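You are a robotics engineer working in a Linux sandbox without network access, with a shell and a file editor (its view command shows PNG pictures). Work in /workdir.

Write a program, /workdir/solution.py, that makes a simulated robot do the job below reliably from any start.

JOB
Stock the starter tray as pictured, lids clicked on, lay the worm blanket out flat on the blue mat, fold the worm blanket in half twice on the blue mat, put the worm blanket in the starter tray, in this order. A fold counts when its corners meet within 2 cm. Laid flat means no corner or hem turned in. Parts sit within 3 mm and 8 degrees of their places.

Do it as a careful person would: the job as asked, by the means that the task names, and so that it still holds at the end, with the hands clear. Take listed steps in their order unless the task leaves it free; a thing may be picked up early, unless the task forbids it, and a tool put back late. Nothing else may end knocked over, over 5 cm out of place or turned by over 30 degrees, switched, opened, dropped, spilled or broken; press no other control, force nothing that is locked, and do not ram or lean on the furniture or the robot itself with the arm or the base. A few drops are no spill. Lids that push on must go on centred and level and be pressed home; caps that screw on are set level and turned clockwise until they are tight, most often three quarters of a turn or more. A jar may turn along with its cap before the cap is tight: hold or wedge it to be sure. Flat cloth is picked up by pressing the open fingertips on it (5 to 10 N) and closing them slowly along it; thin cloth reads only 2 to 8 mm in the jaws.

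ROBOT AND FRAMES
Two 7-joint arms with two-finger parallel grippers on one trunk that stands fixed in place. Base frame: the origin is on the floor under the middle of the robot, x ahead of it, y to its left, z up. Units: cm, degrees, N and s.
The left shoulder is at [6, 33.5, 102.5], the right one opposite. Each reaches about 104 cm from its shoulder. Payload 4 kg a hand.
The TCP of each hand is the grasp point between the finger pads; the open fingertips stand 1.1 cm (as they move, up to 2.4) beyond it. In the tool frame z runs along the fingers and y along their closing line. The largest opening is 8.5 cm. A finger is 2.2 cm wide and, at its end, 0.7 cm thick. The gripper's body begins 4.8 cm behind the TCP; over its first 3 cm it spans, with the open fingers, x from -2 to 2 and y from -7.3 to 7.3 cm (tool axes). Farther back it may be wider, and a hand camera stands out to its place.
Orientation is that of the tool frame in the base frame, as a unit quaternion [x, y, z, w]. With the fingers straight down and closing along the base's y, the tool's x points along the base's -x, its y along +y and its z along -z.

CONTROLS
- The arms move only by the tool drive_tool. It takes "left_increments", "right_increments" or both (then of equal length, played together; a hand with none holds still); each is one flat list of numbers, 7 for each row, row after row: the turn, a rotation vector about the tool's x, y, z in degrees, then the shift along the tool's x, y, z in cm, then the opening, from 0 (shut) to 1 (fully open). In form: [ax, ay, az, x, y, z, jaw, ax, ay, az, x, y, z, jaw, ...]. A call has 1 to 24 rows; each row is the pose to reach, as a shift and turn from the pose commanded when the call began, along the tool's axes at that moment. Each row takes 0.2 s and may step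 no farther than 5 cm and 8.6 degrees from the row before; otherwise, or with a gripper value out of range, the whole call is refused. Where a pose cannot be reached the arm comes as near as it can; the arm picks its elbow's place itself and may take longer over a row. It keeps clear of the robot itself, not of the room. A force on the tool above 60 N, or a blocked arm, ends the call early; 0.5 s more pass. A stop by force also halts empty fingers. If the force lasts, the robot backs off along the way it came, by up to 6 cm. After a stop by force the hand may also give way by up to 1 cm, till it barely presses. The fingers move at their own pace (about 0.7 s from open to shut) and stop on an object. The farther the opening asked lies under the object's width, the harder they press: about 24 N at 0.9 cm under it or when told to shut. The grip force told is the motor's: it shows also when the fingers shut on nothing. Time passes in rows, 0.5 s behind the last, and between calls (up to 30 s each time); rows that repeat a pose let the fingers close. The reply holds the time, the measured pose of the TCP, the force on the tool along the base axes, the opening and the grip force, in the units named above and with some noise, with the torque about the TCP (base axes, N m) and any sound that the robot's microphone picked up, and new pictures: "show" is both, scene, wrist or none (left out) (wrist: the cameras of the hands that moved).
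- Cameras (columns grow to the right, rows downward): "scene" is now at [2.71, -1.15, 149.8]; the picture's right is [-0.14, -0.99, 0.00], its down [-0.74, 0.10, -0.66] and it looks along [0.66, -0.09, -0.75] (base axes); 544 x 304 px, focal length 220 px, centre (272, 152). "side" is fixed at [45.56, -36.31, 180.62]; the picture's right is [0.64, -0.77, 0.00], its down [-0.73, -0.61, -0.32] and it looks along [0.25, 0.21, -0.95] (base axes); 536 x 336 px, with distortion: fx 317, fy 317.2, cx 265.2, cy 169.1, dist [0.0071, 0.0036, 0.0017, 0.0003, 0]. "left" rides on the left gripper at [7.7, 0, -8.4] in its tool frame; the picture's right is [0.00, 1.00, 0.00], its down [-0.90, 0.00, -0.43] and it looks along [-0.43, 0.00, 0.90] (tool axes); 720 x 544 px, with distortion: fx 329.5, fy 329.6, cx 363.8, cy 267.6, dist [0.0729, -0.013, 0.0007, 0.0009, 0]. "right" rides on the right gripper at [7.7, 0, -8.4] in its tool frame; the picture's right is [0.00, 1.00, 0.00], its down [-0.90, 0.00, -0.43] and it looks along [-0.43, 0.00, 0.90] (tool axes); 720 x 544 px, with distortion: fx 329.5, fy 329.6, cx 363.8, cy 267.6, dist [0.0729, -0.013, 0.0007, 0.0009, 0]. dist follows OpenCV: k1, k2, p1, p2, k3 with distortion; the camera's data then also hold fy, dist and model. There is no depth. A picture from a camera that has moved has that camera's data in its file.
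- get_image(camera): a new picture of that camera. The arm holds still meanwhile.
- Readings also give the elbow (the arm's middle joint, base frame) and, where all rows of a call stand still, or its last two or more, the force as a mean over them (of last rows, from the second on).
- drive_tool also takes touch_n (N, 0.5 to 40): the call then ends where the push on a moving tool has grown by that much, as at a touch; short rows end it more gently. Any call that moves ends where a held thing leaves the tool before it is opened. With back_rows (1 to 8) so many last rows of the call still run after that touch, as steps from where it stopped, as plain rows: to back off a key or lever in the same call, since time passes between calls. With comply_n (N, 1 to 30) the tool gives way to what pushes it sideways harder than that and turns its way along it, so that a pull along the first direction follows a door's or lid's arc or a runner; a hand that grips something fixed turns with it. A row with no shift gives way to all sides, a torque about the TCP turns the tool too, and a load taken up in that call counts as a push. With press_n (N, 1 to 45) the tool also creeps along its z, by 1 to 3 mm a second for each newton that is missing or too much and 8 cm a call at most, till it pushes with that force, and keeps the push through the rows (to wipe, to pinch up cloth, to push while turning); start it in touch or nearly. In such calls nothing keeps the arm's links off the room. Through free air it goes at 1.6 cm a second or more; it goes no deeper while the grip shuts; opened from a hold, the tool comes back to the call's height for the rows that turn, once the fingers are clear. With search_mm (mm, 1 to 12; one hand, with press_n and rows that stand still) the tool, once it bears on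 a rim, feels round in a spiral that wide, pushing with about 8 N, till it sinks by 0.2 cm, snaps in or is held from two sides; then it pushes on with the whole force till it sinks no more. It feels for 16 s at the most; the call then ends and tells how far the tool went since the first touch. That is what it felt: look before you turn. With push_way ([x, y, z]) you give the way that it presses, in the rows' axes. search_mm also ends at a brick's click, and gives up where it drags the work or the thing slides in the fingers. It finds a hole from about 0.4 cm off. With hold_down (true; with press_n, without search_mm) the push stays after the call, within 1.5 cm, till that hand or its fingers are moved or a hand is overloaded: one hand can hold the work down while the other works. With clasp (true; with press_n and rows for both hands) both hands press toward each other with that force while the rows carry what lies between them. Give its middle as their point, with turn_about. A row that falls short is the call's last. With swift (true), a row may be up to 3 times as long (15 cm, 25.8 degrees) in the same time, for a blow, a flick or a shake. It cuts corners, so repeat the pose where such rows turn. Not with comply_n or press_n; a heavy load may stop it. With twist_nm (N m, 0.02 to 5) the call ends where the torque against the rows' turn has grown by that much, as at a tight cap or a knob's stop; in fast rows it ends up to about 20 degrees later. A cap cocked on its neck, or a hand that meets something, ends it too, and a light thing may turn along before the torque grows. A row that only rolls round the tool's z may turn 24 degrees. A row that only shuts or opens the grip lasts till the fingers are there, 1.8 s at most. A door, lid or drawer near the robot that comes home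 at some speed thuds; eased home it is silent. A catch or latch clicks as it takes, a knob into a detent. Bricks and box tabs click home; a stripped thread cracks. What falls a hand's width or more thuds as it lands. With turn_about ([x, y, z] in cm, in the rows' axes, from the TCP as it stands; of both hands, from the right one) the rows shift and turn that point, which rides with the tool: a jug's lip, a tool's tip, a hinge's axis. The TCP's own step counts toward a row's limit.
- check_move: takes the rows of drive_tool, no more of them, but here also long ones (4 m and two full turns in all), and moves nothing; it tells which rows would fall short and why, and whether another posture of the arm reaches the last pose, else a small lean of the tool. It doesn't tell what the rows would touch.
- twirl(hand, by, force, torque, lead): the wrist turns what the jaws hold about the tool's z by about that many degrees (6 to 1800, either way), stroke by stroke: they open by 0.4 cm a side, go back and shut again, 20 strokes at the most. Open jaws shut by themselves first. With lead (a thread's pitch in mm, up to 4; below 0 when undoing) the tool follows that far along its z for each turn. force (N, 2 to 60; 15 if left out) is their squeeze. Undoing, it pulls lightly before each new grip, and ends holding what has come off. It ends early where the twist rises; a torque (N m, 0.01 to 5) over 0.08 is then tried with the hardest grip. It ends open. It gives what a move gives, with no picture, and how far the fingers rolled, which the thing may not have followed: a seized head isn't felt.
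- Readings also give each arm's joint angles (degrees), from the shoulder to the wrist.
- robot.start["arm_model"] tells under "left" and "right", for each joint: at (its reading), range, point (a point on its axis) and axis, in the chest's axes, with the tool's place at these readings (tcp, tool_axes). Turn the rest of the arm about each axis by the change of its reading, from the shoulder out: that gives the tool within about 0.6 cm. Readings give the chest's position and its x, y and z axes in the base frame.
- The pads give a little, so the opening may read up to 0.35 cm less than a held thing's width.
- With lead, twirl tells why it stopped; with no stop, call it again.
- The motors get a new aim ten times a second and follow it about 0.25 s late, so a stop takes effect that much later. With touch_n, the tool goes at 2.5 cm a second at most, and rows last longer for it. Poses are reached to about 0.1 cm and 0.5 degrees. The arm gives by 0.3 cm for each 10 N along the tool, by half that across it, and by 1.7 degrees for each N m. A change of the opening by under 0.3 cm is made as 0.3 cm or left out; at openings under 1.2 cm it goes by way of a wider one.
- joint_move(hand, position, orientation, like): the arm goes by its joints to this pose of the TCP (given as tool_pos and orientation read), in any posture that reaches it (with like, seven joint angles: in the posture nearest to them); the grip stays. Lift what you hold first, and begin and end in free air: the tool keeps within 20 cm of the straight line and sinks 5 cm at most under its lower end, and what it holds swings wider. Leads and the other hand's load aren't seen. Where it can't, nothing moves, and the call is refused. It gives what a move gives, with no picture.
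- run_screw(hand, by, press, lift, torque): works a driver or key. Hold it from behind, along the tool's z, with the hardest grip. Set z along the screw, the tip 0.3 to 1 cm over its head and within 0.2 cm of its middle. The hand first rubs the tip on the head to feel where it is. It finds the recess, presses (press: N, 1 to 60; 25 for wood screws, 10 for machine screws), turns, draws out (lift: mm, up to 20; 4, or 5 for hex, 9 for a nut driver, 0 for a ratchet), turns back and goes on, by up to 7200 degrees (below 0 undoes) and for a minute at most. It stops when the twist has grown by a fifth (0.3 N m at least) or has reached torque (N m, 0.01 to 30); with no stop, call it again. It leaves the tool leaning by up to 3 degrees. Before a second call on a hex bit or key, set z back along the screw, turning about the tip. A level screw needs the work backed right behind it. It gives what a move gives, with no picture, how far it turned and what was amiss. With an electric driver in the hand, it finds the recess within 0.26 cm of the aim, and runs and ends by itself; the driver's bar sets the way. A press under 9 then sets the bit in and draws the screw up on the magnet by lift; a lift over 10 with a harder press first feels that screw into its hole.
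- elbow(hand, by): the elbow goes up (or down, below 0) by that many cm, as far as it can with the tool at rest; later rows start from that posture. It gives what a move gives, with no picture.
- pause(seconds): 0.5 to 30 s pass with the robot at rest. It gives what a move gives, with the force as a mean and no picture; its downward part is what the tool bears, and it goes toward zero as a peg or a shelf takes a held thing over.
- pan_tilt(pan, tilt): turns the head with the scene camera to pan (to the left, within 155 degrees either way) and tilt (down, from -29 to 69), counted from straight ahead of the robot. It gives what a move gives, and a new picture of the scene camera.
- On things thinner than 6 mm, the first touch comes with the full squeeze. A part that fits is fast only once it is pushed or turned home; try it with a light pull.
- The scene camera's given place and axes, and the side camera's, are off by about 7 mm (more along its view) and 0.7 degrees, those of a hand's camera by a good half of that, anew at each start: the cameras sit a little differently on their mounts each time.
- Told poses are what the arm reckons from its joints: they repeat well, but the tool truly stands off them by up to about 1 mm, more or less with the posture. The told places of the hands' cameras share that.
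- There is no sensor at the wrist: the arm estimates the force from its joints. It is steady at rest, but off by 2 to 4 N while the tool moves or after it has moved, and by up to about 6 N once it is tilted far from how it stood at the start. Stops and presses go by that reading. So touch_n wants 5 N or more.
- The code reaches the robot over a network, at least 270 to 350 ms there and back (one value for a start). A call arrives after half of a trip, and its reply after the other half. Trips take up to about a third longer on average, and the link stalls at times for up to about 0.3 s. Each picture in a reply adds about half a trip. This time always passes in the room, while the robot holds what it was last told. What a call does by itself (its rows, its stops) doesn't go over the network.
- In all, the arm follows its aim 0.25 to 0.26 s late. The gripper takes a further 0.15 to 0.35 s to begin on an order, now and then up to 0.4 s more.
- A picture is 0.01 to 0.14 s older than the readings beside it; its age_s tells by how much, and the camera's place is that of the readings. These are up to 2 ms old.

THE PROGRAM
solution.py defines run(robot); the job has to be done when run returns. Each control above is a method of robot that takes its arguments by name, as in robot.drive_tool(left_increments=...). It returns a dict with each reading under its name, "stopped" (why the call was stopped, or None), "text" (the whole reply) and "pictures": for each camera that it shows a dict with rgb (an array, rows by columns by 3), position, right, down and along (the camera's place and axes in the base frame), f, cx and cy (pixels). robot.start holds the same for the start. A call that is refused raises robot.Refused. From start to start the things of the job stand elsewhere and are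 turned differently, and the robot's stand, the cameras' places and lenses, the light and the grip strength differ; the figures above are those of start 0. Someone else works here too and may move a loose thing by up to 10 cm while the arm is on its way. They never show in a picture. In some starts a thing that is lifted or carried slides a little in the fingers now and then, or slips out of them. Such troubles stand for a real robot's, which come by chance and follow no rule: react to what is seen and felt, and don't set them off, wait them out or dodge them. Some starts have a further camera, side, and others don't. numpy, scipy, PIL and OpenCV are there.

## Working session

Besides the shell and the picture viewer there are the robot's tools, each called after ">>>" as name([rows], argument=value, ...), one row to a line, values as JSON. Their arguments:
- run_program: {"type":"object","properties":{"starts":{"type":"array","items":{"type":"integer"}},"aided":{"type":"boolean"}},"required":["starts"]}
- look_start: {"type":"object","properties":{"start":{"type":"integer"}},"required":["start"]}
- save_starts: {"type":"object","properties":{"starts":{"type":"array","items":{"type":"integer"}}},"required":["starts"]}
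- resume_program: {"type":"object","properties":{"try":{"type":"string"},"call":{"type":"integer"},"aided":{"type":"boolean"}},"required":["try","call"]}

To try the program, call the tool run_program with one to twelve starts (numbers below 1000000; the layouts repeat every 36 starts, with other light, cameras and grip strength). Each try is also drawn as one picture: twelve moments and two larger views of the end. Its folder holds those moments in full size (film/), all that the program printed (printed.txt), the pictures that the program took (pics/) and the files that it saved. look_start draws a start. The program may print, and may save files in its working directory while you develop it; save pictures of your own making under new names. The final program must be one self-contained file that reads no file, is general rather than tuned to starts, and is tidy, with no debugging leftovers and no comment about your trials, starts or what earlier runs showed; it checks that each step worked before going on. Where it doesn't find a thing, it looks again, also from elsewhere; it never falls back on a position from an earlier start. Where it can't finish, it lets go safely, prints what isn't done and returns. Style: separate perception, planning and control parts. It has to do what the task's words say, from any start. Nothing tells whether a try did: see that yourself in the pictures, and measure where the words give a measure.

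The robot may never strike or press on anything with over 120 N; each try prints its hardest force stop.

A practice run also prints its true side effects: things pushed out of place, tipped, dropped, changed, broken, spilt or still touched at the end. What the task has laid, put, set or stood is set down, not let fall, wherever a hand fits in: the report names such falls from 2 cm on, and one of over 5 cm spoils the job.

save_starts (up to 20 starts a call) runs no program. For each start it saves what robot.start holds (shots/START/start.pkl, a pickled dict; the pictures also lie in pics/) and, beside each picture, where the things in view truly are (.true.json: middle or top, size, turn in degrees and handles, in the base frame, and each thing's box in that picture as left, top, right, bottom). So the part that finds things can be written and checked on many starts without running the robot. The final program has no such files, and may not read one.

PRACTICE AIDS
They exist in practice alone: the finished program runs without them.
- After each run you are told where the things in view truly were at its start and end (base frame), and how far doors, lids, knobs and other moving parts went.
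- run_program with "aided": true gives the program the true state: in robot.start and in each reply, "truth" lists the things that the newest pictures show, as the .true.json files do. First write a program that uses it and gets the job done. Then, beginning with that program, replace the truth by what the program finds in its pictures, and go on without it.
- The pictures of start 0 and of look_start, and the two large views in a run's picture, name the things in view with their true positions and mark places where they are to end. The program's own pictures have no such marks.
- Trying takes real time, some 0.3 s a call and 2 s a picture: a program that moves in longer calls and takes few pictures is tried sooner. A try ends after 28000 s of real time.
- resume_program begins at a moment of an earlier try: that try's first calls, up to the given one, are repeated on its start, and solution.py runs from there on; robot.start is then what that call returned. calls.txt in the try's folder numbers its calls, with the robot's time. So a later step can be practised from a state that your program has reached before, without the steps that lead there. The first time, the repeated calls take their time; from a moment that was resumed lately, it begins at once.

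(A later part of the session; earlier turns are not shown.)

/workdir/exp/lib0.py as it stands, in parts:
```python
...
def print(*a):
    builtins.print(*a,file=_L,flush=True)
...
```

>>> run_program(starts=[0,1,2,3,4,5,6,7,8,9,10,11], aided=true)

```text
start 0: the program ran to its end; ended at 285 s after 167 calls; force stops 0; side effects: kit tea lid on the floor; picture: runs/009_start0/film.png
truly, at the start (base frame, cm): green feed jar middle [62.9, -15.8, 76.7], turned -85.0 degrees; blue grit jar middle [63.0, -23.9, 76.7], turned -110.0 degrees; red lime jar middle [62.4, -34.8, 76.7], turned -53.0 degrees; worm tea bottle middle [55.7, -34.5, 78.2], turned 18.0 degrees; green jar lid middle [56.0, -26.8, 74.7], turned -94.0 degrees; blue jar lid middle [58.3, -41.3, 74.7], turned -87.0 degrees; red jar lid middle [56.0, -19.4, 74.7], turned -64.0 degrees; yellow bottle cap middle [57.1, -13.7, 74.8], turned -80.0 degrees; worm blanket middle [67.0, 6.8, 76.3], its own corners [[65.1, 10.3, 74.3], [60.9, -3.6, 75.1], [66.4, 13.2, 79.0], [67.2, 19.8, 74.3]], 23% lying open; blue mat top [71.5, 9.5, 74.2], turned -90.0 degrees; starter tray top [78.0, -26.3, 74.4], turned -90.0 degrees; red bug viewer middle [57.5, 36.0, 76.0], turned -90.0 degrees; yellow bug viewer middle [57.5, 44.5, 76.0], turned -90.0 degrees; green t-shirt middle [76.2, 41.9, 76.6], its own corners (two of the hem, then the upper outer ends) [[78.0, 41.1, 74.1], [74.6, 47.0, 74.1], [72.4, 50.6, 74.5], [82.8, 34.6, 74.1]], the middle of its top edge [76.2, 53.4, 74.1], 23% lying open; starter tray middle [78.0, -29.5, 75.5], turned -90.0 degrees
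truly, at the end (base frame, cm): green feed jar middle [85.9, -42.8, 77.1], turned -104.0 degrees; blue grit jar middle [80.8, -42.8, 77.1], turned -117.0 degrees; red lime jar middle [75.7, -42.8, 77.1], turned -51.0 degrees; worm tea bottle middle [70.5, -42.8, 78.6], turned 17.0 degrees; green jar lid middle [85.9, -42.8, 79.7], turned -103.0 degrees; blue jar lid middle [80.8, -42.8, 79.7], turned -77.0 degrees; red jar lid middle [75.7, -42.8, 79.7], turned -76.0 degrees; yellow bottle cap middle [94.2, 30.3, 0.8], turned -45.0 degrees; worm blanket middle [67.0, 6.8, 76.3], its own corners [[65.1, 10.3, 74.3], [60.9, -3.6, 75.1], [66.4, 13.2, 79.0], [67.2, 19.8, 74.3]], 23% lying open; blue mat top [71.5, 9.5, 74.2], turned -90.0 degrees; starter tray top [78.1, -26.3, 74.4], turned -90.0 degrees; starter tray middle [78.1, -29.5, 75.5], turned -90.0 degrees; red bug viewer middle [57.5, 36.0, 76.0], turned -90.0 degrees; yellow bug viewer middle [57.5, 44.5, 76.0], turned -90.0 degrees; starter kit leaflet middle [103.4, -29.5, 87.3], turned -90.0 degrees; green t-shirt middle [76.2, 41.9, 76.6], its own corners (two of the hem, then the upper outer ends) [[78.0, 41.1, 74.1], [74.6, 47.0, 74.1], [72.4, 50.6, 74.5], [82.8, 34.6, 74.1]], the middle of its top edge [76.2, 53.4, 74.1], 23% lying open

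start 1: the program ran to its end; ended at 367 s after 171 calls; force stops 0; side effects: none; picture: runs/009_start1/film.png
truly, at the start (base frame, cm): green feed jar middle [56.2, -21.9, 76.7], turned 167.0 degrees; blue grit jar middle [62.6, -31.5, 76.7], turned -56.0 degrees; red lime jar middle [53.0, -36.0, 76.7], turned 114.0 degrees; worm tea bottle middle [59.9, -38.9, 78.2], turned -172.0 degrees; green jar lid middle [54.7, -29.5, 74.7], turned -78.0 degrees; blue jar lid middle [54.6, -45.9, 74.7], turned 143.0 degrees; red jar lid middle [62.3, -16.9, 74.7], turned -1.0 degrees; yellow bottle cap middle [54.4, -16.1, 74.8], turned 33.0 degrees; worm blanket middle [73.8, 14.2, 76.2], its own corners [[71.5, 17.3, 74.3], [68.8, 3.6, 76.8], [74.2, 19.9, 77.4], [75.2, 27.4, 74.3]], 25% lying open; blue mat top [71.5, 9.5, 74.2], turned -90.0 degrees; starter tray top [78.0, -26.3, 74.4], turned -90.0 degrees; starter tray middle [78.0, -29.5, 75.5], turned -90.0 degrees; red bug viewer middle [57.5, 36.0, 76.0], turned -90.0 degrees
truly, at the end (base frame, cm): green feed jar middle [85.4, -42.1, 77.1], turned 158.0 degrees; blue grit jar middle [81.0, -43.2, 78.5], turned -87.0 degrees; red lime jar middle [75.2, -42.1, 77.1], turned 119.0 degrees; worm tea bottle middle [70.1, -41.9, 78.6], turned -162.0 degrees; green jar lid middle [85.4, -42.1, 79.7], turned -78.0 degrees; blue jar lid middle [81.0, -43.2, 81.2], turned 167.0 degrees; red jar lid middle [75.2, -42.1, 79.7], turned -16.0 degrees; yellow bottle cap middle [70.1, -41.9, 82.8], turned -19.0 degrees; worm blanket middle [73.8, 14.2, 76.2], its own corners [[71.5, 17.3, 74.3], [68.8, 3.6, 76.8], [74.2, 19.9, 77.4], [75.2, 27.4, 74.3]], 25% lying open; blue mat top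 [71.5, 9.5, 74.2], turned -90.0 degrees; starter tray top [77.9, -25.5, 74.4], turned -91.0 degrees; starter tray middle [77.9, -28.7, 75.5], turned -91.0 degrees; red bug viewer middle [57.5, 36.0, 76.0], turned -90.0 degrees; yellow bug viewer middle [57.5, 44.5, 76.0], turned -90.0 degrees; starter kit leaflet middle [101.0, -26.4, 87.3], turned -93.0 degrees; green t-shirt middle [76.2, 41.9, 76.6], its own corners (two of the hem, then the upper outer ends) [[78.0, 41.1, 74.1], [74.6, 47.0, 74.1], [72.4, 50.6, 74.5], [82.8, 34.6, 74.1]], the middle of its top edge [76.2, 53.4, 74.1], 23% lying open

start 2: the program ran to its end; ended at 328 s after 168 calls; force stops 0; side effects: none; picture: runs/009_start2/film.png
truly, at the start (base frame, cm): green feed jar middle [62.5, -16.5, 76.7], turned -84.0 degrees; blue grit jar middle [61.1, -29.1, 76.7], turned -111.0 degrees; red lime jar middle [61.3, -35.8, 76.7], turned -116.0 degrees; worm tea bottle middle [60.8, -43.6, 78.2], turned -37.0 degrees; green jar lid middle [54.6, -27.0, 74.7], turned 87.0 degrees; blue jar lid middle [53.8, -37.4, 74.7], turned 82.0 degrees; red jar lid middle [55.7, -20.3, 74.7], turned -159.0 degrees; yellow bottle cap middle [51.6, -10.4, 74.8], turned -30.0 degrees; worm blanket middle [70.2, 10.4, 76.2], its own corners [[70.4, 14.2, 74.3], [62.2, 1.4, 75.8], [74.7, 15.4, 77.3], [77.6, 21.6, 74.3]], 23% lying open; blue mat top [71.5, 9.5, 74.2], turned -90.0 degrees; starter tray top [78.0, -26.3, 74.4], turned -90.0 degrees; red bug viewer middle [57.5, 36.0, 76.0], turned -90.0 degrees; starter tray middle [78.0, -29.5, 75.5], turned -90.0 degrees; yellow bug viewer middle [57.5, 44.5, 76.0], turned -90.0 degrees; green t-shirt middle [76.2, 41.9, 76.6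], its own corners (two of the hem, then the upper outer ends) [[78.0, 41.1, 74.1], [74.6, 47.0, 74.1], [72.4, 50.6, 74.5], [82.8, 34.6, 74.1]], the middle of its top edge [76.2, 53.4, 74.1], 23% lying open
truly, at the end (base frame, cm): green feed jar middle [85.1, -42.5, 77.1], turned -92.0 degrees; blue grit jar middle [80.0, -42.5, 77.1], turned -79.0 degrees; red lime jar middle [75.0, -42.3, 77.1], turned -75.0 degrees; worm tea bottle middle [69.8, -42.3, 78.6], turned -24.0 degrees; green jar lid middle [85.1, -42.5, 79.8], turned 83.0 degrees; blue jar lid middle [80.0, -42.5, 79.7], turned 77.0 degrees; red jar lid middle [75.0, -42.3, 79.7], turned -168.0 degrees; yellow bottle cap middle [69.8, -42.3, 82.7], turned -60.0 degrees; worm blanket middle [70.2, 10.4, 76.2], its own corners [[70.4, 14.2, 74.3], [62.2, 1.4, 75.8], [74.7, 15.4, 77.3], [77.6, 21.6, 74.3]], 23% lying open; blue mat top [71.5, 9.5, 74.2], turned -90.0 degrees; starter tray top [77.6, -25.9, 74.4], turned -91.0 degrees; starter tray middle [77.6, -29.1, 75.5], turned -91.0 degrees; red bug viewer middle [57.5, 36.0, 76.0], turned -90.0 degrees; yellow bug viewer middle [57.5, 44.5, 76.0], turned -90.0 degrees; starter kit leaflet middle [101.1, -28.3, 87.3], turned -89.0 degrees; green t-shirt middle [76.2, 41.9, 76.6], its own corners (two of the hem, then the upper outer ends) [[78.0, 41.1, 74.1], [74.6, 47.0, 74.1], [72.4, 50.6, 74.5], [82.8, 34.6, 74.1]], the middle of its top edge [76.2, 53.4, 74.1], 23% lying open

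start 3: the program ran to its end; ended at 309 s after 169 calls; force stops 0; side effects: none; picture: runs/009_start3/film.png
truly, at the start (base frame, cm): green feed jar middle [63.0, -21.7, 76.7], turned -83.0 degrees; blue grit jar middle [62.4, -29.8, 76.7], turned -148.0 degrees; red lime jar middle [61.0, -38.6, 76.7], turned -44.0 degrees; worm tea bottle middle [59.6, -46.3, 78.2], turned -117.0 degrees; green jar lid middle [55.5, -30.8, 74.7], turned -100.0 degrees; blue jar lid middle [54.8, -37.8, 74.7], turned -176.0 degrees; red jar lid middle [55.0, -17.9, 74.7], turned -80.0 degrees; yellow bottle cap middle [52.2, -12.2, 74.8], turned 44.0 degrees; worm blanket middle [70.3, 7.3, 76.4], its own corners [[70.7, 11.7, 74.4], [61.2, -0.3, 74.5], [76.3, 12.4, 77.2], [79.4, 17.7, 74.3]], 23% lying open; blue mat top [71.5, 9.5, 74.2], turned -90.0 degrees; starter tray top [78.0, -26.3, 74.4], turned -90.0 degrees; red bug viewer middle [57.5, 36.0, 76.0], turned -90.0 degrees
truly, at the end (base frame, cm): green feed jar middle [85.5, -42.9, 77.1], turned -101.0 degrees; blue grit jar middle [80.5, -42.9, 77.1], turned -147.0 degrees; red lime jar middle [75.3, -42.8, 77.1], turned 16.0 degrees; worm tea bottle middle [70.2, -42.8, 78.6], turned -106.0 degrees; green jar lid middle [85.5, -42.9, 79.7], turned -75.0 degrees; blue jar lid middle [80.5, -42.9, 79.7], turned -166.0 degrees; red jar lid middle [75.3, -42.8, 79.8], turned -75.0 degrees; yellow bottle cap middle [70.2, -42.8, 82.7], turned 23.0 degrees; worm blanket middle [70.3, 7.3, 76.4], its own corners [[70.7, 11.7, 74.4], [61.2, -0.3, 74.5], [76.3, 12.4, 77.2], [79.4, 17.7, 74.3]], 23% lying open; blue mat top [71.5, 9.5, 74.2], turned -90.0 degrees; starter tray top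 [77.9, -26.3, 74.4], turned -90.0 degrees; starter tray middle [77.9, -29.5, 75.5], turned -90.0 degrees; red bug viewer middle [57.5, 36.0, 76.0], turned -90.0 degrees; yellow bug viewer middle [57.5, 44.5, 76.0], turned -90.0 degrees; starter kit leaflet middle [101.3, -28.0, 87.3], turned -92.0 degrees; green t-shirt middle [76.2, 41.9, 76.6], its own corners (two of the hem, then the upper outer ends) [[78.0, 41.1, 74.1], [74.6, 47.0, 74.1], [72.4, 50.6, 74.5], [82.8, 34.6, 74.1]], the middle of its top edge [76.2, 53.4, 74.1], 23% lying open

start 4: the program ran to its end; ended at 258 s after 168 calls; force stops 0; side effects: none; picture: runs/009_start4/film.png
truly, at the start (base frame, cm): green feed jar middle [57.4, -19.1, 76.7], turned 126.0 degrees; blue grit jar middle [62.6, -27.2, 76.7], turned -95.0 degrees; red lime jar middle [63.6, -33.0, 76.7], turned -85.0 degrees; worm tea bottle middle [60.3, -38.9, 78.2], turned -88.0 degrees; green jar lid middle [55.0, -26.6, 74.7], turned -89.0 degrees; blue jar lid middle [53.9, -37.4, 74.7], turned -128.0 degrees; red jar lid middle [61.7, -1.0, 74.9], turned -102.0 degrees; yellow bottle cap middle [56.3, -43.7, 74.8], turned 88.0 degrees; worm blanket middle [72.6, 7.7, 76.2], its own corners [[70.7, 10.3, 74.4], [70.2, -5.5, 74.9], [70.4, 14.7, 78.8], [73.8, 18.9, 75.0]], 22% lying open; blue mat top [71.5, 9.5, 74.2], turned -90.0 degrees; starter tray top [78.0, -26.3, 74.4], turned -90.0 degrees; starter tray middle [78.0, -29.5, 75.5], turned -90.0 degrees; red bug viewer middle [57.5, 36.0, 76.0], turned -90.0 degrees
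truly, at the end (base frame, cm): green feed jar middle [85.8, -42.8, 77.1], turned 168.0 degrees; blue grit jar middle [80.7, -42.7, 77.1], turned -55.0 degrees; red lime jar middle [75.7, -42.8, 77.1], turned -108.0 degrees; worm tea bottle middle [70.5, -42.8, 78.6], turned -77.0 degrees; green jar lid middle [85.8, -42.8, 79.7], turned -101.0 degrees; blue jar lid middle [80.7, -42.7, 79.7], turned -129.0 degrees; red jar lid middle [75.7, -42.8, 79.7], turned -134.0 degrees; yellow bottle cap middle [70.5, -42.8, 82.8], turned 103.0 degrees; worm blanket middle [72.6, 7.7, 76.2], its own corners [[70.7, 10.3, 74.4], [70.2, -5.5, 74.9], [70.4, 14.7, 78.8], [73.8, 18.9, 75.0]], 22% lying open; blue mat top [71.5, 9.5, 74.2], turned -90.0 degrees; starter tray top [78.1, -26.3, 74.4], turned -90.0 degrees; starter tray middle [78.1, -29.5, 75.5], turned -90.0 degrees; red bug viewer middle [57.5, 36.0, 76.0], turned -90.0 degrees; yellow bug viewer middle [57.5, 44.5, 76.0], turned -90.0 degrees; starter kit leaflet middle [103.4, -29.5, 87.3], turned -90.0 degrees; green t-shirt middle [76.2, 41.9, 76.6], its own corners (two of the hem, then the upper outer ends) [[78.0, 41.1, 74.1], [74.6, 47.0, 74.1], [72.4, 50.6, 74.5], [82.8, 34.6, 74.1]], the middle of its top edge [76.2, 53.4, 74.1], 23% lying open

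start 5: the program ran to its end; ended at 237 s after 158 calls; force stops 0; side effects: none; picture: runs/009_start5/film.png
truly, at the start (base frame, cm): green feed jar middle [63.0, -18.2, 76.7], turned -120.0 degrees; blue grit jar middle [63.9, -26.7, 76.7], turned -91.0 degrees; red lime jar middle [59.2, -34.1, 76.7], turned -101.0 degrees; worm tea bottle middle [62.4, -42.0, 78.2], turned 149.0 degrees; green jar lid middle [54.8, -27.6, 74.7], turned 39.0 degrees; blue jar lid middle [54.6, -42.8, 74.7], turned -114.0 degrees; red jar lid middle [55.1, -20.7, 74.7], turned -87.0 degrees; yellow bottle cap middle [51.9, -8.2, 74.8], turned 26.0 degrees; worm blanket middle [75.8, 4.3, 76.2], its own corners [[76.3, 8.3, 74.3], [65.9, -3.1, 74.5], [74.9, 6.1, 79.2], [85.8, 14.8, 74.3]], 23% lying open; blue mat top [71.5, 9.5, 74.2], turned -90.0 degrees; starter tray top [78.0, -26.3, 74.4], turned -90.0 degrees; starter tray middle [78.0, -29.5, 75.5], turned -90.0 degrees; red bug viewer middle [57.5, 36.0, 76.0], turned -90.0 degrees; yellow bug viewer middle [57.5, 44.5, 76.0], turned -90.0 degrees
truly, at the end (base frame, cm): green feed jar middle [85.6, -42.8, 77.1], turned -128.0 degrees; blue grit jar middle [62.8, -25.4, 76.7], turned -83.0 degrees; red lime jar middle [75.3, -42.8, 77.1], turned -93.0 degrees; worm tea bottle middle [70.2, -42.7, 78.6], turned 158.0 degrees; green jar lid middle [85.6, -42.8, 79.7], turned 11.0 degrees; blue jar lid middle [62.8, -25.4, 79.3], turned -104.0 degrees; red jar lid middle [75.3, -42.8, 79.7], turned -101.0 degrees; yellow bottle cap middle [70.2, -42.7, 82.7], turned -7.0 degrees; worm blanket middle [75.8, 4.3, 76.2], its own corners [[76.3, 8.3, 74.3], [65.9, -3.1, 74.5], [74.9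, 6.1, 79.2], [85.8, 14.8, 74.3]], 23% lying open; blue mat top [71.5, 9.5, 74.2], turned -90.0 degrees; starter tray top [78.0, -26.3, 74.4], turned -90.0 degrees; starter tray middle [77.9, -29.5, 75.5], turned -90.0 degrees; red bug viewer middle [57.5, 36.0, 76.0], turned -90.0 degrees; yellow bug viewer middle [57.5, 44.5, 76.0], turned -90.0 degrees; starter kit leaflet middle [101.6, -30.4, 87.3], turned -89.0 degrees; green t-shirt middle [76.2, 41.9, 76.6], its own corners (two of the hem, then the upper outer ends) [[78.0, 41.1, 74.1], [74.6, 47.0, 74.1], [72.4, 50.6, 74.5], [82.8, 34.6, 74.1]], the middle of its top edge [76.2, 53.4, 74.1], 23% lying open

start 6: the program ran to its end; ended at 223 s after 149 calls; force stops 0; side effects: none; picture: runs/009_start6/film.png
truly, at the start (base frame, cm): green feed jar middle [62.9, -19.2, 76.7], turned -175.0 degrees; blue grit jar middle [62.0, -26.2, 76.7], turned -94.0 degrees; red lime jar middle [62.8, -37.0, 76.7], turned -96.0 degrees; worm tea bottle middle [55.0, -36.7, 78.2], turned -155.0 degrees; green jar lid middle [55.6, -28.7, 74.7], turned -174.0 degrees; blue jar lid middle [61.3, -43.8, 74.7], turned 157.0 degrees; red jar lid middle [55.0, -19.0, 74.7], turned -75.0 degrees; yellow bottle cap middle [54.1, -13.1, 74.8], turned -90.0 degrees; worm blanket middle [67.9, 9.2, 76.1], its own corners [[66.6, 12.9, 74.3], [64.6, -2.0, 74.3], [63.5, 12.7, 78.4], [71.4, 23.0, 74.3]], 23% lying open; blue mat top [71.5, 9.5, 74.2], turned -90.0 degrees; starter tray top [78.0, -26.3, 74.4], turned -90.0 degrees; red bug viewer middle [57.5, 36.0, 76.0], turned -90.0 degrees
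truly, at the end (base frame, cm): green feed jar middle [85.3, -42.7, 77.1], turned -150.0 degrees; blue grit jar middle [80.3, -42.7, 77.1], turned -104.0 degrees; red lime jar middle [63.2, -36.5, 76.7], turned -104.0 degrees; worm tea bottle middle [57.7, -38.1, 78.2], turned -143.0 degrees; green jar lid middle [85.3, -42.7, 79.7], turned 169.0 degrees; blue jar lid middle [80.3, -42.7, 79.7], turned 86.0 degrees; red jar lid middle [63.2, -36.5, 79.3], turned -127.0 degrees; yellow bottle cap middle [57.7, -38.1, 82.3], turned -110.0 degrees; worm blanket middle [67.9, 9.2, 76.1], its own corners [[66.6, 12.9, 74.3], [64.6, -2.0, 74.3], [63.5, 12.7, 78.4], [71.4, 23.0, 74.3]], 23% lying open; blue mat top [71.5, 9.5, 74.2], turned -90.0 degrees; starter tray top [77.8, -26.2, 74.4], turned -91.0 degrees; starter tray middle [77.8, -29.4, 75.5], turned -91.0 degrees; red bug viewer middle [57.5, 36.0, 76.0], turned -90.0 degrees; yellow bug viewer middle [57.5, 44.5, 76.0], turned -90.0 degrees; starter kit leaflet middle [101.1, -23.1, 87.3], turned -91.0 degrees; green t-shirt middle [76.2, 41.9, 76.6], its own corners (two of the hem, then the upper outer ends) [[78.0, 41.1, 74.1], [74.6, 47.0, 74.1], [72.4, 50.6, 74.5], [82.8, 34.6, 74.1]], the middle of its top edge [76.2, 53.4, 74.1], 23% lying open

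start 7: the program ran to its end; ended at 265 s after 167 calls; force stops 0; side effects: none; picture: runs/009_start7/film.png
truly, at the start (base frame, cm): green feed jar middle [51.9, 3.8, 76.8], turned 10.0 degrees; blue grit jar middle [62.5, -28.3, 76.7], turned -92.0 degrees; red lime jar middle [52.9, -41.4, 76.7], turned -14.0 degrees; worm tea bottle middle [59.5, -43.9, 78.2], turned 139.0 degrees; green jar lid middle [56.1, -25.9, 74.7], turned -76.0 degrees; blue jar lid middle [61.3, -35.7, 74.7], turned -133.0 degrees; red jar lid middle [62.5, -18.5, 74.7], turned 130.0 degrees; yellow bottle cap middle [55.9, -16.7, 74.8], turned -150.0 degrees; worm blanket middle [75.5, 2.9, 76.1], its own corners [[73.3, 6.1, 74.3], [74.0, -9.1, 74.4], [74.8, 11.3, 76.9], [75.3, 16.7, 74.3]], 24% lying open; blue mat top [71.5, 9.5, 74.2], turned -90.0 degrees; starter tray top [78.0, -26.3, 74.4], turned -90.0 degrees; red bug viewer middle [57.5, 36.0, 76.0], turned -90.0 degrees; starter tray middle [78.0, -29.5, 75.5], turned -90.0 degrees; yellow bug viewer middle [57.5, 44.5, 76.0], turned -90.0 degrees; green t-shirt middle [76.2, 41.9, 76.6], its own corners (two of the hem, then the upper outer ends) [[78.0, 41.1, 74.1], [74.6, 47.0, 74.1], [72.4, 50.6, 74.5], [82.8, 34.6, 74.1]], the middle of its top edge [76.2, 53.4, 74.1], 23% lying open
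truly, at the end (base frame, cm): green feed jar middle [85.4, -42.9, 77.1], turned -30.0 degrees; blue grit jar middle [80.3, -42.9, 77.1], turned -103.0 degrees; red lime jar middle [75.2, -42.7, 77.1], turned -2.0 degrees; worm tea bottle middle [70.1, -42.7, 78.6], turned 152.0 degrees; green jar lid middle [85.4, -42.9, 79.7], turned -81.0 degrees; blue jar lid middle [80.3, -42.9, 79.7], turned -134.0 degrees; red jar lid middle [75.2, -42.7, 79.7], turned 121.0 degrees; yellow bottle cap middle [70.1, -42.7, 82.7], turned -167.0 degrees; worm blanket middle [75.5, 2.9, 76.1], its own corners [[73.3, 6.1, 74.3], [74.0, -9.1, 74.4], [74.8, 11.3, 76.9], [75.3, 16.7, 74.3]], 24% lying open; blue mat top [71.5, 9.5, 74.2], turned -90.0 degrees; starter tray top [77.9, -26.3, 74.4], turned -91.0 degrees; starter tray middle [77.9, -29.5, 75.5], turned -91.0 degrees; red bug viewer middle [57.5, 36.0, 76.0], turned -90.0 degrees; yellow bug viewer middle [57.5, 44.5, 76.0], turned -90.0 degrees; starter kit leaflet middle [102.9, -31.6, 87.3], turned -90.0 degrees; green t-shirt middle [76.2, 41.9, 76.6], its own corners (two of the hem, then the upper outer ends) [[78.0, 41.1, 74.1], [74.6, 47.0, 74.1], [72.4, 50.6, 74.5], [82.8, 34.6, 74.1]], the middle of its top edge [76.2, 53.4, 74.1], 23% lying open

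start 8: the program ran to its end; ended at 327 s after 166 calls; force stops 0; side effects: none; picture: runs/009_start8/film.png
truly, at the start (base frame, cm): green feed jar middle [62.5, -38.2, 76.7], turned -13.0 degrees; blue grit jar middle [61.5, -21.0, 76.7], turned 179.0 degrees; red lime jar middle [62.2, -27.9, 76.7], turned -83.0 degrees; worm tea bottle middle [56.2, -42.9, 78.2], turned 32.0 degrees; green jar lid middle [55.9, -27.6, 74.7], turned -90.0 degrees; blue jar lid middle [54.6, -35.2, 74.7], turned -82.0 degrees; red jar lid middle [55.5, -19.4, 74.7], turned 8.0 degrees; yellow bottle cap middle [61.8, -15.5, 74.8], turned -74.0 degrees; worm blanket middle [69.1, 6.5, 76.6], its own corners [[67.1, 10.7, 75.2], [64.0, -2.0, 76.5], [71.3, 10.5, 77.5], [68.9, 20.2, 74.5]], 20% lying open; blue mat top [71.5, 9.5, 74.2], turned -90.0 degrees; starter tray top [78.0, -26.3, 74.4], turned -90.0 degrees; starter tray middle [78.0, -29.5, 75.5], turned -90.0 degrees; red bug viewer middle [57.5, 36.0, 76.0], turned -90.0 degrees
truly, at the end (base frame, cm): green feed jar middle [85.5, -42.4, 77.1], turned -40.0 degrees; blue grit jar middle [80.3, -42.2, 77.1], turned -132.0 degrees; red lime jar middle [75.3, -42.1, 77.1], turned -80.0 degrees; worm tea bottle middle [70.2, -42.0, 78.6], turned 43.0 degrees; green jar lid middle [85.5, -42.4, 79.7], turned -104.0 degrees; blue jar lid middle [80.3, -42.2, 79.8], turned -79.0 degrees; red jar lid middle [75.3, -42.2, 79.8], turned -17.0 degrees; yellow bottle cap middle [70.2, -42.0, 82.7], turned -101.0 degrees; worm blanket middle [69.1, 6.5, 76.6], its own corners [[67.1, 10.7, 75.2], [64.0, -2.0, 76.5], [71.3, 10.5, 77.5], [68.9, 20.2, 74.5]], 20% lying open; blue mat top [71.5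, 9.5, 74.2], turned -90.0 degrees; starter tray top [78.2, -25.7, 74.4], turned -91.0 degrees; starter tray middle [78.1, -28.9, 75.5], turned -91.0 degrees; red bug viewer middle [57.5, 36.0, 76.0], turned -90.0 degrees; yellow bug viewer middle [57.5, 44.5, 76.0], turned -90.0 degrees; starter kit leaflet middle [102.2, -30.2, 87.3], turned -92.0 degrees; green t-shirt middle [76.2, 41.9, 76.6], its own corners (two of the hem, then the upper outer ends) [[78.0, 41.1, 74.1], [74.6, 47.0, 74.1], [72.4, 50.6, 74.5], [82.8, 34.6, 74.1]], the middle of its top edge [76.2, 53.4, 74.1], 23% lying open

start 9: the program ran to its end; ended at 280 s after 168 calls; force stops 0; side effects: none; picture: runs/009_start9/film.png
truly, at the start (base frame, cm): green feed jar middle [61.7, -16.5, 76.7], turned -93.0 degrees; blue grit jar middle [61.6, -31.9, 76.7], turned 113.0 degrees; red lime jar middle [60.4, -38.4, 76.7], turned 156.0 degrees; worm tea bottle middle [56.0, -45.2, 78.2], turned 107.0 degrees; green jar lid middle [63.3, -22.9, 74.7], turned -20.0 degrees; blue jar lid middle [53.7, -35.3, 74.7], turned -52.0 degrees; red jar lid middle [55.9, -22.7, 74.7], turned 101.0 degrees; yellow bottle cap middle [56.3, -16.4, 74.8], turned -113.0 degrees; worm blanket middle [69.5, 8.7, 76.3], its own corners [[68.1, 12.4, 74.3], [64.3, -2.2, 74.3], [66.4, 12.8, 80.0], [72.6, 20.5, 74.3]], 23% lying open; blue mat top [71.5, 9.5, 74.2], turned -90.0 degrees; starter tray top [78.0, -26.3, 74.4], turned -90.0 degrees; red bug viewer middle [57.5, 36.0, 76.0], turned -90.0 degrees
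truly, at the end (base frame, cm): green feed jar middle [85.7, -42.9, 77.1], turned -102.0 degrees; blue grit jar middle [80.7, -42.9, 77.1], turned 68.0 degrees; red lime jar middle [75.6, -42.9, 77.1], turned 141.0 degrees; worm tea bottle middle [70.4, -42.9, 78.6], turned 117.0 degrees; green jar lid middle [85.7, -42.8, 79.8], turned -24.0 degrees; blue jar lid middle [80.7, -42.9, 79.7], turned -48.0 degrees; red jar lid middle [75.6, -42.9, 79.7], turned 77.0 degrees; yellow bottle cap middle [70.4, -42.9, 82.7], turned -116.0 degrees; worm blanket middle [69.5, 8.7, 76.3], its own corners [[68.1, 12.4, 74.3], [64.3, -2.2, 74.3], [66.4, 12.8, 80.0], [72.6, 20.5, 74.3]], 23% lying open; blue mat top [71.5, 9.5, 74.2], turned -90.0 degrees; starter tray top [78.1, -26.4, 74.4], turned -90.0 degrees; starter tray middle [78.1, -29.6, 75.5], turned -90.0 degrees; red bug viewer middle [57.5, 36.0, 76.0], turned -90.0 degrees; yellow bug viewer middle [57.5, 44.5, 76.0], turned -90.0 degrees; starter kit leaflet middle [101.0, -28.7, 87.3], turned -89.0 degrees; green t-shirt middle [76.2, 41.9, 76.6], its own corners (two of the hem, then the upper outer ends) [[78.0, 41.1, 74.1], [74.6, 47.0, 74.1], [72.4, 50.6, 74.5], [82.8, 34.6, 74.1]], the middle of its top edge [76.2, 53.4, 74.1], 23% lying open

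start 10: the program ran to its end; ended at 304 s after 169 calls; force stops 0; side effects: none; picture: runs/009_start10/film.png
truly, at the start (base frame, cm): green feed jar middle [54.8, -32.1, 76.7], turned 165.0 degrees; blue grit jar middle [60.6, -23.6, 76.7], turned -96.0 degrees; red lime jar middle [62.1, -29.6, 76.7], turned -74.0 degrees; worm tea bottle middle [60.4, -17.6, 78.2], turned -18.0 degrees; green jar lid middle [53.5, -13.5, 74.8], turned -144.0 degrees; blue jar lid middle [61.4, -38.3, 74.7], turned 103.0 degrees; red jar lid middle [53.9, -43.7, 74.7], turned 113.0 degrees; yellow bottle cap middle [53.8, -19.3, 74.8], turned -166.0 degrees; worm blanket middle [74.6, 12.2, 76.3], its own corners [[72.9, 15.4, 74.4], [64.8, 5.0, 76.1], [81.7, 16.3, 75.0], [79.3, 23.1, 74.4]], 25% lying open; blue mat top [71.5, 9.5, 74.2], turned -90.0 degrees; starter tray top [78.0, -26.3, 74.4], turned -90.0 degrees; red bug viewer middle [57.5, 36.0, 76.0], turned -90.0 degrees; yellow bug viewer middle [57.5, 44.5, 76.0], turned -90.0 degrees
truly, at the end (base frame, cm): green feed jar middle [85.7, -42.8, 77.1], turned 165.0 degrees; blue grit jar middle [80.6, -42.8, 77.1], turned -158.0 degrees; red lime jar middle [75.4, -42.8, 77.1], turned -56.0 degrees; worm tea bottle middle [70.4, -42.8, 78.6], turned -37.0 degrees; green jar lid middle [85.7, -42.8, 79.7], turned 166.0 degrees; blue jar lid middle [80.6, -42.8, 79.7], turned 104.0 degrees; red jar lid middle [75.4, -42.8, 79.8], turned 111.0 degrees; yellow bottle cap middle [70.4, -42.8, 82.7], turned 173.0 degrees; worm blanket middle [74.6, 12.2, 76.3], its own corners [[72.9, 15.4, 74.4], [64.8, 5.0, 76.1], [81.7, 16.3, 75.0], [79.3, 23.1, 74.4]], 25% lying open; blue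 mat top [71.5, 9.5, 74.2], turned -90.0 degrees; starter tray top [78.0, -26.3, 74.4], turned -90.0 degrees; starter tray middle [78.0, -29.5, 75.5], turned -90.0 degrees; red bug viewer middle [57.5, 36.0, 76.0], turned -90.0 degrees; yellow bug viewer middle [57.5, 44.5, 76.0], turned -90.0 degrees; starter kit leaflet middle [101.3, -27.6, 87.3], turned -92.0 degrees; green t-shirt middle [76.2, 41.9, 76.6], its own corners (two of the hem, then the upper outer ends) [[78.0, 41.1, 74.1], [74.6, 47.0, 74.1], [72.4, 50.6, 74.5], [82.8, 34.6, 74.1]], the middle of its top edge [76.2, 53.4, 74.1], 23% lying open

start 11: the program ran to its end; ended at 312 s after 169 calls; force stops 0; side effects: none; picture: runs/009_start11/film.png
truly, at the start (base frame, cm): green feed jar middle [63.0, -16.1, 76.7], turned 33.0 degrees; blue grit jar middle [63.0, -23.6, 76.7], turned -90.0 degrees; red lime jar middle [62.3, -46.4, 76.7], turned 171.0 degrees; worm tea bottle middle [61.3, -31.1, 78.2], turned -154.0 degrees; green jar lid middle [55.0, -34.1, 74.7], turned -104.0 degrees; blue jar lid middle [55.7, -41.2, 74.7], turned 137.0 degrees; red jar lid middle [54.4, -19.5, 74.7], turned -83.0 degrees; yellow bottle cap middle [57.1, -13.3, 74.8], turned -88.0 degrees; worm blanket middle [78.8, 13.9, 76.3], its own corners [[77.4, 17.8, 74.4], [71.9, 3.8, 74.3], [85.1, 19.5, 75.8], [82.3, 25.9, 74.7]], 24% lying open; blue mat top [71.5, 9.5, 74.2], turned -90.0 degrees; starter tray top [78.0, -26.3, 74.4], turned -90.0 degrees; red bug viewer middle [57.5, 36.0, 76.0], turned -90.0 degrees; yellow bug viewer middle [57.5, 44.5, 76.0], turned -90.0 degrees; green t-shirt middle [76.2, 41.9, 76.6], its own corners (two of the hem, then the upper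 outer ends) [[78.0, 41.1, 74.1], [74.6, 47.0, 74.1], [72.4, 50.6, 74.5], [82.8, 34.6, 74.1]], the middle of its top edge [76.2, 53.4, 74.1], 23% lying open; starter tray middle [78.0, -29.5, 75.5], turned -90.0 degrees
truly, at the end (base frame, cm): green feed jar middle [85.7, -42.5, 77.1], turned 27.0 degrees; blue grit jar middle [80.5, -42.6, 77.1], turned -52.0 degrees; red lime jar middle [75.5, -42.7, 77.1], turned -179.0 degrees; worm tea bottle middle [70.4, -42.7, 78.6], turned -155.0 degrees; green jar lid middle [85.7, -42.5, 79.7], turned -105.0 degrees; blue jar lid middle [80.5, -42.6, 79.8], turned 146.0 degrees; red jar lid middle [75.5, -42.7, 79.7], turned -103.0 degrees; yellow bottle cap middle [70.4, -42.7, 82.7], turned -109.0 degrees; worm blanket middle [78.8, 13.9, 76.3], its own corners [[77.4, 17.8, 74.4], [71.9, 3.8, 74.3], [85.1, 19.5, 75.8], [82.3, 25.9, 74.7]], 24% lying open; blue mat top [71.5, 9.5, 74.2], turned -90.0 degrees; starter tray top [77.9, -26.1, 74.4], turned -90.0 degrees; starter tray middle [77.9, -29.3, 75.5], turned -90.0 degrees; red bug viewer middle [57.5, 36.0, 76.0], turned -90.0 degrees; yellow bug viewer middle [57.5, 44.5, 76.0], turned -90.0 degrees; starter kit leaflet middle [102.6, -29.7, 87.3], turned -88.0 degrees; green t-shirt middle [76.2, 41.9, 76.6], its own corners (two of the hem, then the upper outer ends) [[78.0, 41.1, 74.1], [74.6, 47.0, 74.1], [72.4, 50.6, 74.5], [82.8, 34.6, 74.1]], the middle of its top edge [76.2, 53.4, 74.1], 23% lying open
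```

```bash
cd /workdir; grep -v "^PIC" runs/009_start0/log.txt | cut -c1-420 | head -60; for s in {0..11}; do echo "== $s"; grep -E "LOST|MOVED|SHORT|left the tool" runs/009_start$s/log.txt | cut -c1-160; done; python - <<'E'
import pickle,glob
for s in range(12):
    last=None; out=[]
    for f in sorted(glob.glob(f'runs/009_start{s}/meta*.pkl')):
        m=pickle.load(open(f,'rb'))
        for t in m['truth']:
            if 'leaflet' in t['name']:
                if t['centre']!=last: out.append((f[-7:-4],m['tag'],t['centre']))
                last=t['centre']; L=t
    print(s,out)
print(L)
E
```

```text
===== green feed jar [-0. -0.] search
yaw (np.float64(1.4891178325672099), 20, 1.5)
  T grasp green feed jar [62.9, -15.7, 76.7] tilt 0 in tool [-0.36 -0.01  2.75] {} w 3.57 g 19.5 F [-0.7  0.5  1.4] t 45.7
  T lifted green feed jar [63.0, -15.8, 87.7] tilt 0 in tool [-0.37  0.05  2.63] {} w 3.57 g 19.7 F [ 1.4  1.4 -1.4] t 48.5
  T carried green feed jar [81.8, -42.8, 87.7] tilt 0 in tool [-0.36  0.02  2.69] {} w 3.57 g 19.9 F [ 0.5  1.1 -0.4] t 52.0
  T hover green feed jar [85.9, -42.8, 79.5] tilt 0 in tool [-0.36 -0.    2.68] {} w 3.57 g 19.2 F [0.2 0.9 0. ] t 54.9
   stopped: stopped in row 7 (right hand): the force on the tool changed by as much as was asked; the 
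  T touch green feed jar [85.8, -42.8, 77.2] tilt 0 in tool [-0.41  0.03  2.63] {} w 3.57 g 19.8 F [-0.5  0.9  1.5] t 57.8
  z left -0.008053093657863997 t: 57.8
left_tool_pos: [52.02, 32.0, 104.0]
left_orientation: [0.991, 0.0, 0.131, -0.001]
left_wrist_force: [0.2, 0.5, 1.6]
left_torque: [-0.02, 0.16, 0.07]
left_gripper_width: 8.53
left_grip_force: 0.1
left_joint angles: [2.0, 11.2, 0.8, 97.2, 0.3, 56.7, -1.4]
left_elbow: [14.21, 33.3, 143.82]
righ
  T released green feed jar [85.8, -42.8, 77.1] tilt 0 in tool [-3.16  0.07  9.11] {} w 4.64 g 0.0 F [-0.1  0.6 -0.3] t 61.4
===== blue grit jar [-0.01  0.1 ] search
yaw (np.float64(1.4982403859235451), 10, 1.5)
  T grasp blue grit jar [63.0, -23.9, 76.8] tilt 0 in tool [-0.26  0.01  2.55] {} w 3.57 g 19.8 F [1.2 0.2 0.3] t 70.5
  T lifted blue grit jar [63.0, -23.9, 87.8] tilt 0 in tool [-0.25 -0.04  2.53] {} w 3.57 g 19.9 F [ 0.8  1.  -1. ] t 72.5
  T carried blue grit jar [76.9, -42.6, 87.8] tilt 0 in tool [-0.24  0.04  2.53] {} w 3.57 g 19.6 F [ 0.7  1.3 -1.4] t 75.3
  T hover blue grit jar [80.7, -42.7, 79.6] tilt 0 in tool [-0.23  0.01  2.62] {} w 3.57 g 20.2 F [0.  1.4 0.4] t 78.0
   stopped: stopped in row 8 (right hand): the force on the tool changed by as much as was asked; the 
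  T touch blue grit jar [80.7, -42.7, 77.2] tilt 0 in tool [-0.2   0.02  2.53] {} w 3.57 g 20.2 F [-0.5  0.   2.3] t 81.1
  z left -0.0625822435167862 t: 81.1
left_tool_pos: [52.02, 32.0, 104.0]
left_orientation: [0.991, 0.0, 0.131, -0.001]
left_wrist_force: [0.0, 0.8, 1.0]
left_torque: [0.07, 0.08, 0.13]
left_gripper_width: 8.53
left_grip_force: 0.2
left_joint angles: [2.0, 11.2, 0.8, 97.2, 0.3, 56.7, -1.4]
left_elbow: [14.18, 33.3, 143.8]
right_
  T released blue grit jar [80.7, -42.7, 77.1] tilt 0 in tool [-2.15  0.05  9.37] {} w 4.56 g 0.0 F [ 0.3  1.9 -0.7] t 84.5
===== red lime jar [0.19 0.05] search
yaw (np.float64(1.494718345623633), 0, 1.5)
  T grasp red lime jar [62.4, -34.8, 76.7] tilt 0 in tool [-0.22 -0.02  2.57] {} w 3.57 g 19.4 F [0.7 1.2 0.1] t 93.4
  T lifted red lime jar [62.4, -34.8, 87.7] tilt 0 in tool [-0.22 -0.04  2.53] {} w 3.57 g 19.2 F [ 1.   0.1 -1.9] t 95.4
  T carried red lime jar [71.7, -42.7, 87.9] tilt 0 in tool [-0.29  0.    2.49] {} w 3.57 g 19.7 F [-0.6  0.7 -1.1] t 98.4
  T hover red lime jar [75.7, -42.7, 79.5] tilt 0 in tool [-0.19 -0.02  2.51] {} w 3.57 g 18.9 F [1.6 0.5 0. ] t 101.0
   stopped: stopped in row 7 (right hand): the force on the tool changed by as much as was asked; the 
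  T touch red lime jar [75.6, -42.7, 77.2] tilt 0 in tool [-0.25 -0.02  2.45] {} w 3.57 g 19.8 F [-1.   0.3  0.8] t 103.9
  z left -0.03304313116892388 t: 103.9
left_tool_pos: [52.02, 32.0, 104.0]
left_orientation: [0.991, 0.0, 0.131, -0.001]
left_wrist_force: [-0.3, 0.6, 1.1]
left_torque: [0.02, -0.04, 0.09]
left_gripper_width: 8.53
left_grip_force: 0.1
left_joint angles: [2.0, 11.2, 0.8, 97.2, 0.3, 56.7, -1.3]
left_elbow: [14.2, 33.32, 143.8]
rig
  T released red lime jar [75.6, -42.7, 77.1] tilt 0 in tool [-1.49  0.06  9.4 ] {} w 4.64 g 0.0 F [ 0.   1.3 -2. ] t 107.7
===== worm tea bottle [0.3  0.03] search
yaw (np.float64(1.4953892917948934), 0, 1.5)
  T grasp worm tea bottle [55.7, -34.5, 78.2] tilt 0 in tool [-0.14 -0.01  1.61] {} w 3.59 g 20.9 F [1.3 0.8 1.7] t 118.1
== 0
MOVED red jar lid [56.0, -19.4, 74.7] [57.1, -25.5, 74.7]
== 1
MOVED green feed jar [56.2, -21.9, 76.7] [61.2, -23.6, 76.7]
   SHORT right 0.8603487664895005 [ 84.64 -41.94  86.81] [ 84.75 -41.79  85.97] [-10.5, 61.6, -9.0, 44.0, 6.3, 51.7, 4.6]
   SHORT right 0.8261961026293925 [ 80.92 -42.98  88.18] [ 80.68 -43.23  87.43] [-10.5, 59.6, -4.6, 42.8, 1.4, 61.8, 8.3]
   SHORT right 0.8259539938761752 [ 80.31 -43.24  90.15] [ 80.16 -43.3   89.34] [-9.6, 57.8, -1.8, 42.9, -1.0, 63.6, 9.3]
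== 2
   SHORT right 1.2100826418059298 [ 84.46 -41.8   86.76] [ 84.35 -41.01  85.85] [-9.2, 60.7, -6.8, 45.8, 4.2, 50.7, 4.9]
   SHORT right 0.9879777325425892 [ 83.79 -42.89  88.86] [ 83.45 -43.07  87.95] [-9.9, 58.5, -2.8, 46.3, -1.5, 52.7, 9.6]
== 3
MOVED green feed jar [63.0, -21.7, 76.7] [63.7, -15.1, 76.7]
   SHORT right 0.8843641783790162 [ 74.64 -42.93  88.74] [ 74.21 -43.07  87.98] [-14.3, 53.9, -13.1, 53.8, 10.6, 63.4, 3.7]
== 4
MOVED green feed jar [57.4, -19.1, 76.7] [62.4, -20.9, 76.7]
   SHORT right 2.365502060874182 [ 85.48 -42.81  88.63] [ 85.32 -42.79  86.27] [-10.9, 63.2, -8.3, 39.6, 4.8, 55.0, 6.9]
   SHORT right 2.160254614623 [ 80.53 -42.67  88.6 ] [ 80.32 -42.68  86.45] [-10.3, 59.4, -4.8, 45.1, 1.6, 60.0, 8.0]
   SHORT right 2.042082270624772 [ 75.67 -42.86  88.25] [ 75.61 -42.93  86.21] [-10.8, 56.4, -5.2, 50.7, 3.3, 63.2, 7.3]
   SHORT right 1.3465882815471033 [ 71.01 -42.62  91.57] [ 70.79 -42.47  90.25] [-9.8, 50.6, -2.8, 54.6, 1.8, 69.9, 7.3]
== 5
MOVED green feed jar [63.0, -18.2, 76.7] [59.6, -21.6, 76.7]
   stopped: stopped in row 4 (right hand): the held thing left the tool; the commanded pose is now the
LOST
   SHORT right 2.303670983452292 [ 85.32 -42.84  88.62] [ 85.2  -42.79  86.32] [-8.8, 62.7, -1.1, 39.9, -3.1, 55.2, 9.7]
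   SHORT right 1.3228000604777757 [ 62.34 -25.42  87.93] [ 62.18 -25.51  86.62] [12.0, 35.3, 4.8, 95.3, -0.5, 33.6, -8.5]
   SHORT right 1.828277878223118 [ 75.25 -42.77  88.25] [ 74.88 -42.73  86.46] [-7.8, 54.7, 2.1, 53.5, -3.2, 61.9, 9.9]
   SHORT right 1.553640885146889 [ 70.62 -42.68  90.7 ] [ 70.35 -42.68  89.17] [-8.4, 50.2, 1.0, 57.3, -1.3, 67.4, 9.5]
== 6
   stopped: stopped in row 4 (right hand): the held thing left the tool; the commanded pose is now the
LOST
   stopped: stopped in row 4 (right hand): the held thing left the tool; the commanded pose is now the
LOST
   SHORT right 1.9596428245984037 [ 85.22 -42.79  88.45] [ 85.03 -42.75  86.5 ] [-8.9, 61.8, -1.7, 42.0, -2.2, 53.4, 9.6]
   SHORT right 2.0165812654093553 [ 79.94 -42.71  88.62] [ 79.73 -42.86  86.62] [-10.2, 58.1, -4.3, 47.5, 1.5, 58.6, 7.8]
   SHORT right 1.3140395732244963 [ 63.23 -36.48  87.75] [ 62.98 -36.47  86.46] [-4.4, 38.5, -0.7, 87.7, -0.2, 43.6, 3.8]
   SHORT right 1.295685146939642 [ 57.87 -38.13  90.78] [ 57.67 -38.11  89.5 ] [-6.6, 33.3, -0.9, 90.2, 0.1, 51.7, 5.8]
== 7
   SHORT right 1.1907980517283328 [ 84.86 -42.92  87.92] [ 84.66 -42.74  86.76] [-10.4, 61.6, -6.6, 42.0, 3.3, 54.2, 7.0]
   SHORT right 1.9771696942852517 [ 80.23 -42.89  88.03] [ 79.99 -42.99  86.07] [-10.2, 59.1, -4.2, 46.4, 1.5, 59.0, 8.2]
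   SHORT right 1.4172508599397635 [ 75.41 -42.78  87.64] [ 75.14 -42.84  86.25] [-10.5, 55.6, -3.9, 52.1, 1.7, 62.5, 8.0]
   SHORT right 1.7443910112127996 [ 70.51 -42.76  91.23] [ 70.29 -42.8   89.5 ] [-10.4, 50.4, -3.1, 56.3, 1.8, 68.6, 7.9]
== 8
   SHORT right 1.0110390694725984 [ 80.1  -42.9   86.68] [ 79.96 -43.05  85.69] [-13.1, 59.6, -12.3, 46.9, 9.6, 58.4, 4.9]
   SHORT right 0.9254188241007519 [ 79.61 -42.29  88.68] [ 79.29 -42.17  87.82] [-10.4, 56.6, -6.5, 48.7, 4.2, 58.9, 5.9]
   SHORT right 1.119330156834878 [ 74.5  -42.    88.83] [ 74.08 -41.81  87.81] [-10.3, 52.9, -5.7, 55.1, 4.2, 62.2, 5.5]
== 9
   SHORT right 0.9590099061010793 [ 84.81 -42.95  88.68] [ 84.54 -42.97  87.76] [-11.2, 60.9, -8.0, 41.9, 4.3, 54.9, 6.7]
MOVED blue jar lid [53.7, -35.3, 74.7] [57.0, -31.4, 74.7]
== 10
MOVED red jar lid [53.9, -43.7, 74.7] [59.8, -45.1, 74.7]
   SHORT right 0.9502105029939336 [ 74.98 -42.62  88.6 ] [ 74.78 -42.39  87.7 ] [-7.6, 54.0, 2.3, 52.5, -3.7, 63.9, 9.9]
== 11
MOVED green jar lid [55.0, -34.1, 74.7] [56.6, -27.8, 74.7]
   SHORT right 0.859883713068229 [ 79.78 -42.51  88.62] [ 79.5  -42.58  87.81] [-11.6, 57.7, -9.0, 46.5, 6.2, 60.7, 5.9]
0 [('001', 'survey', [103.4, -29.5, 87.3])]
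1 [('001', 'survey', [101.0, -26.4, 87.3])]
2 [('001', 'survey', [101.1, -28.3, 87.3])]
3 [('001', 'survey', [101.3, -28.0, 87.3])]
4 [('001', 'survey', [103.4, -29.5, 87.3])]
5 [('001', 'survey', [101.6, -30.4, 87.3])]
6 [('001', 'survey', [101.1, -23.1, 87.3])]
7 [('001', 'survey', [102.9, -31.6, 87.3])]
8 [('001', 'survey', [102.2, -30.2, 87.3])]
9 [('001', 'survey', [101.0, -28.7, 87.3])]
10 [('001', 'survey', [101.3, -27.6, 87.3])]
11 [('001', 'survey', [102.6, -29.7, 87.3])]
{'name': 'starter kit leaflet', 'centre': [102.6, -29.7, 87.3], 'size': [42.0, 19.3, 26.5], 'yaw': -88.0, 'tilt': 0, 'foot_top_z': [74.0, 100.5]}
```

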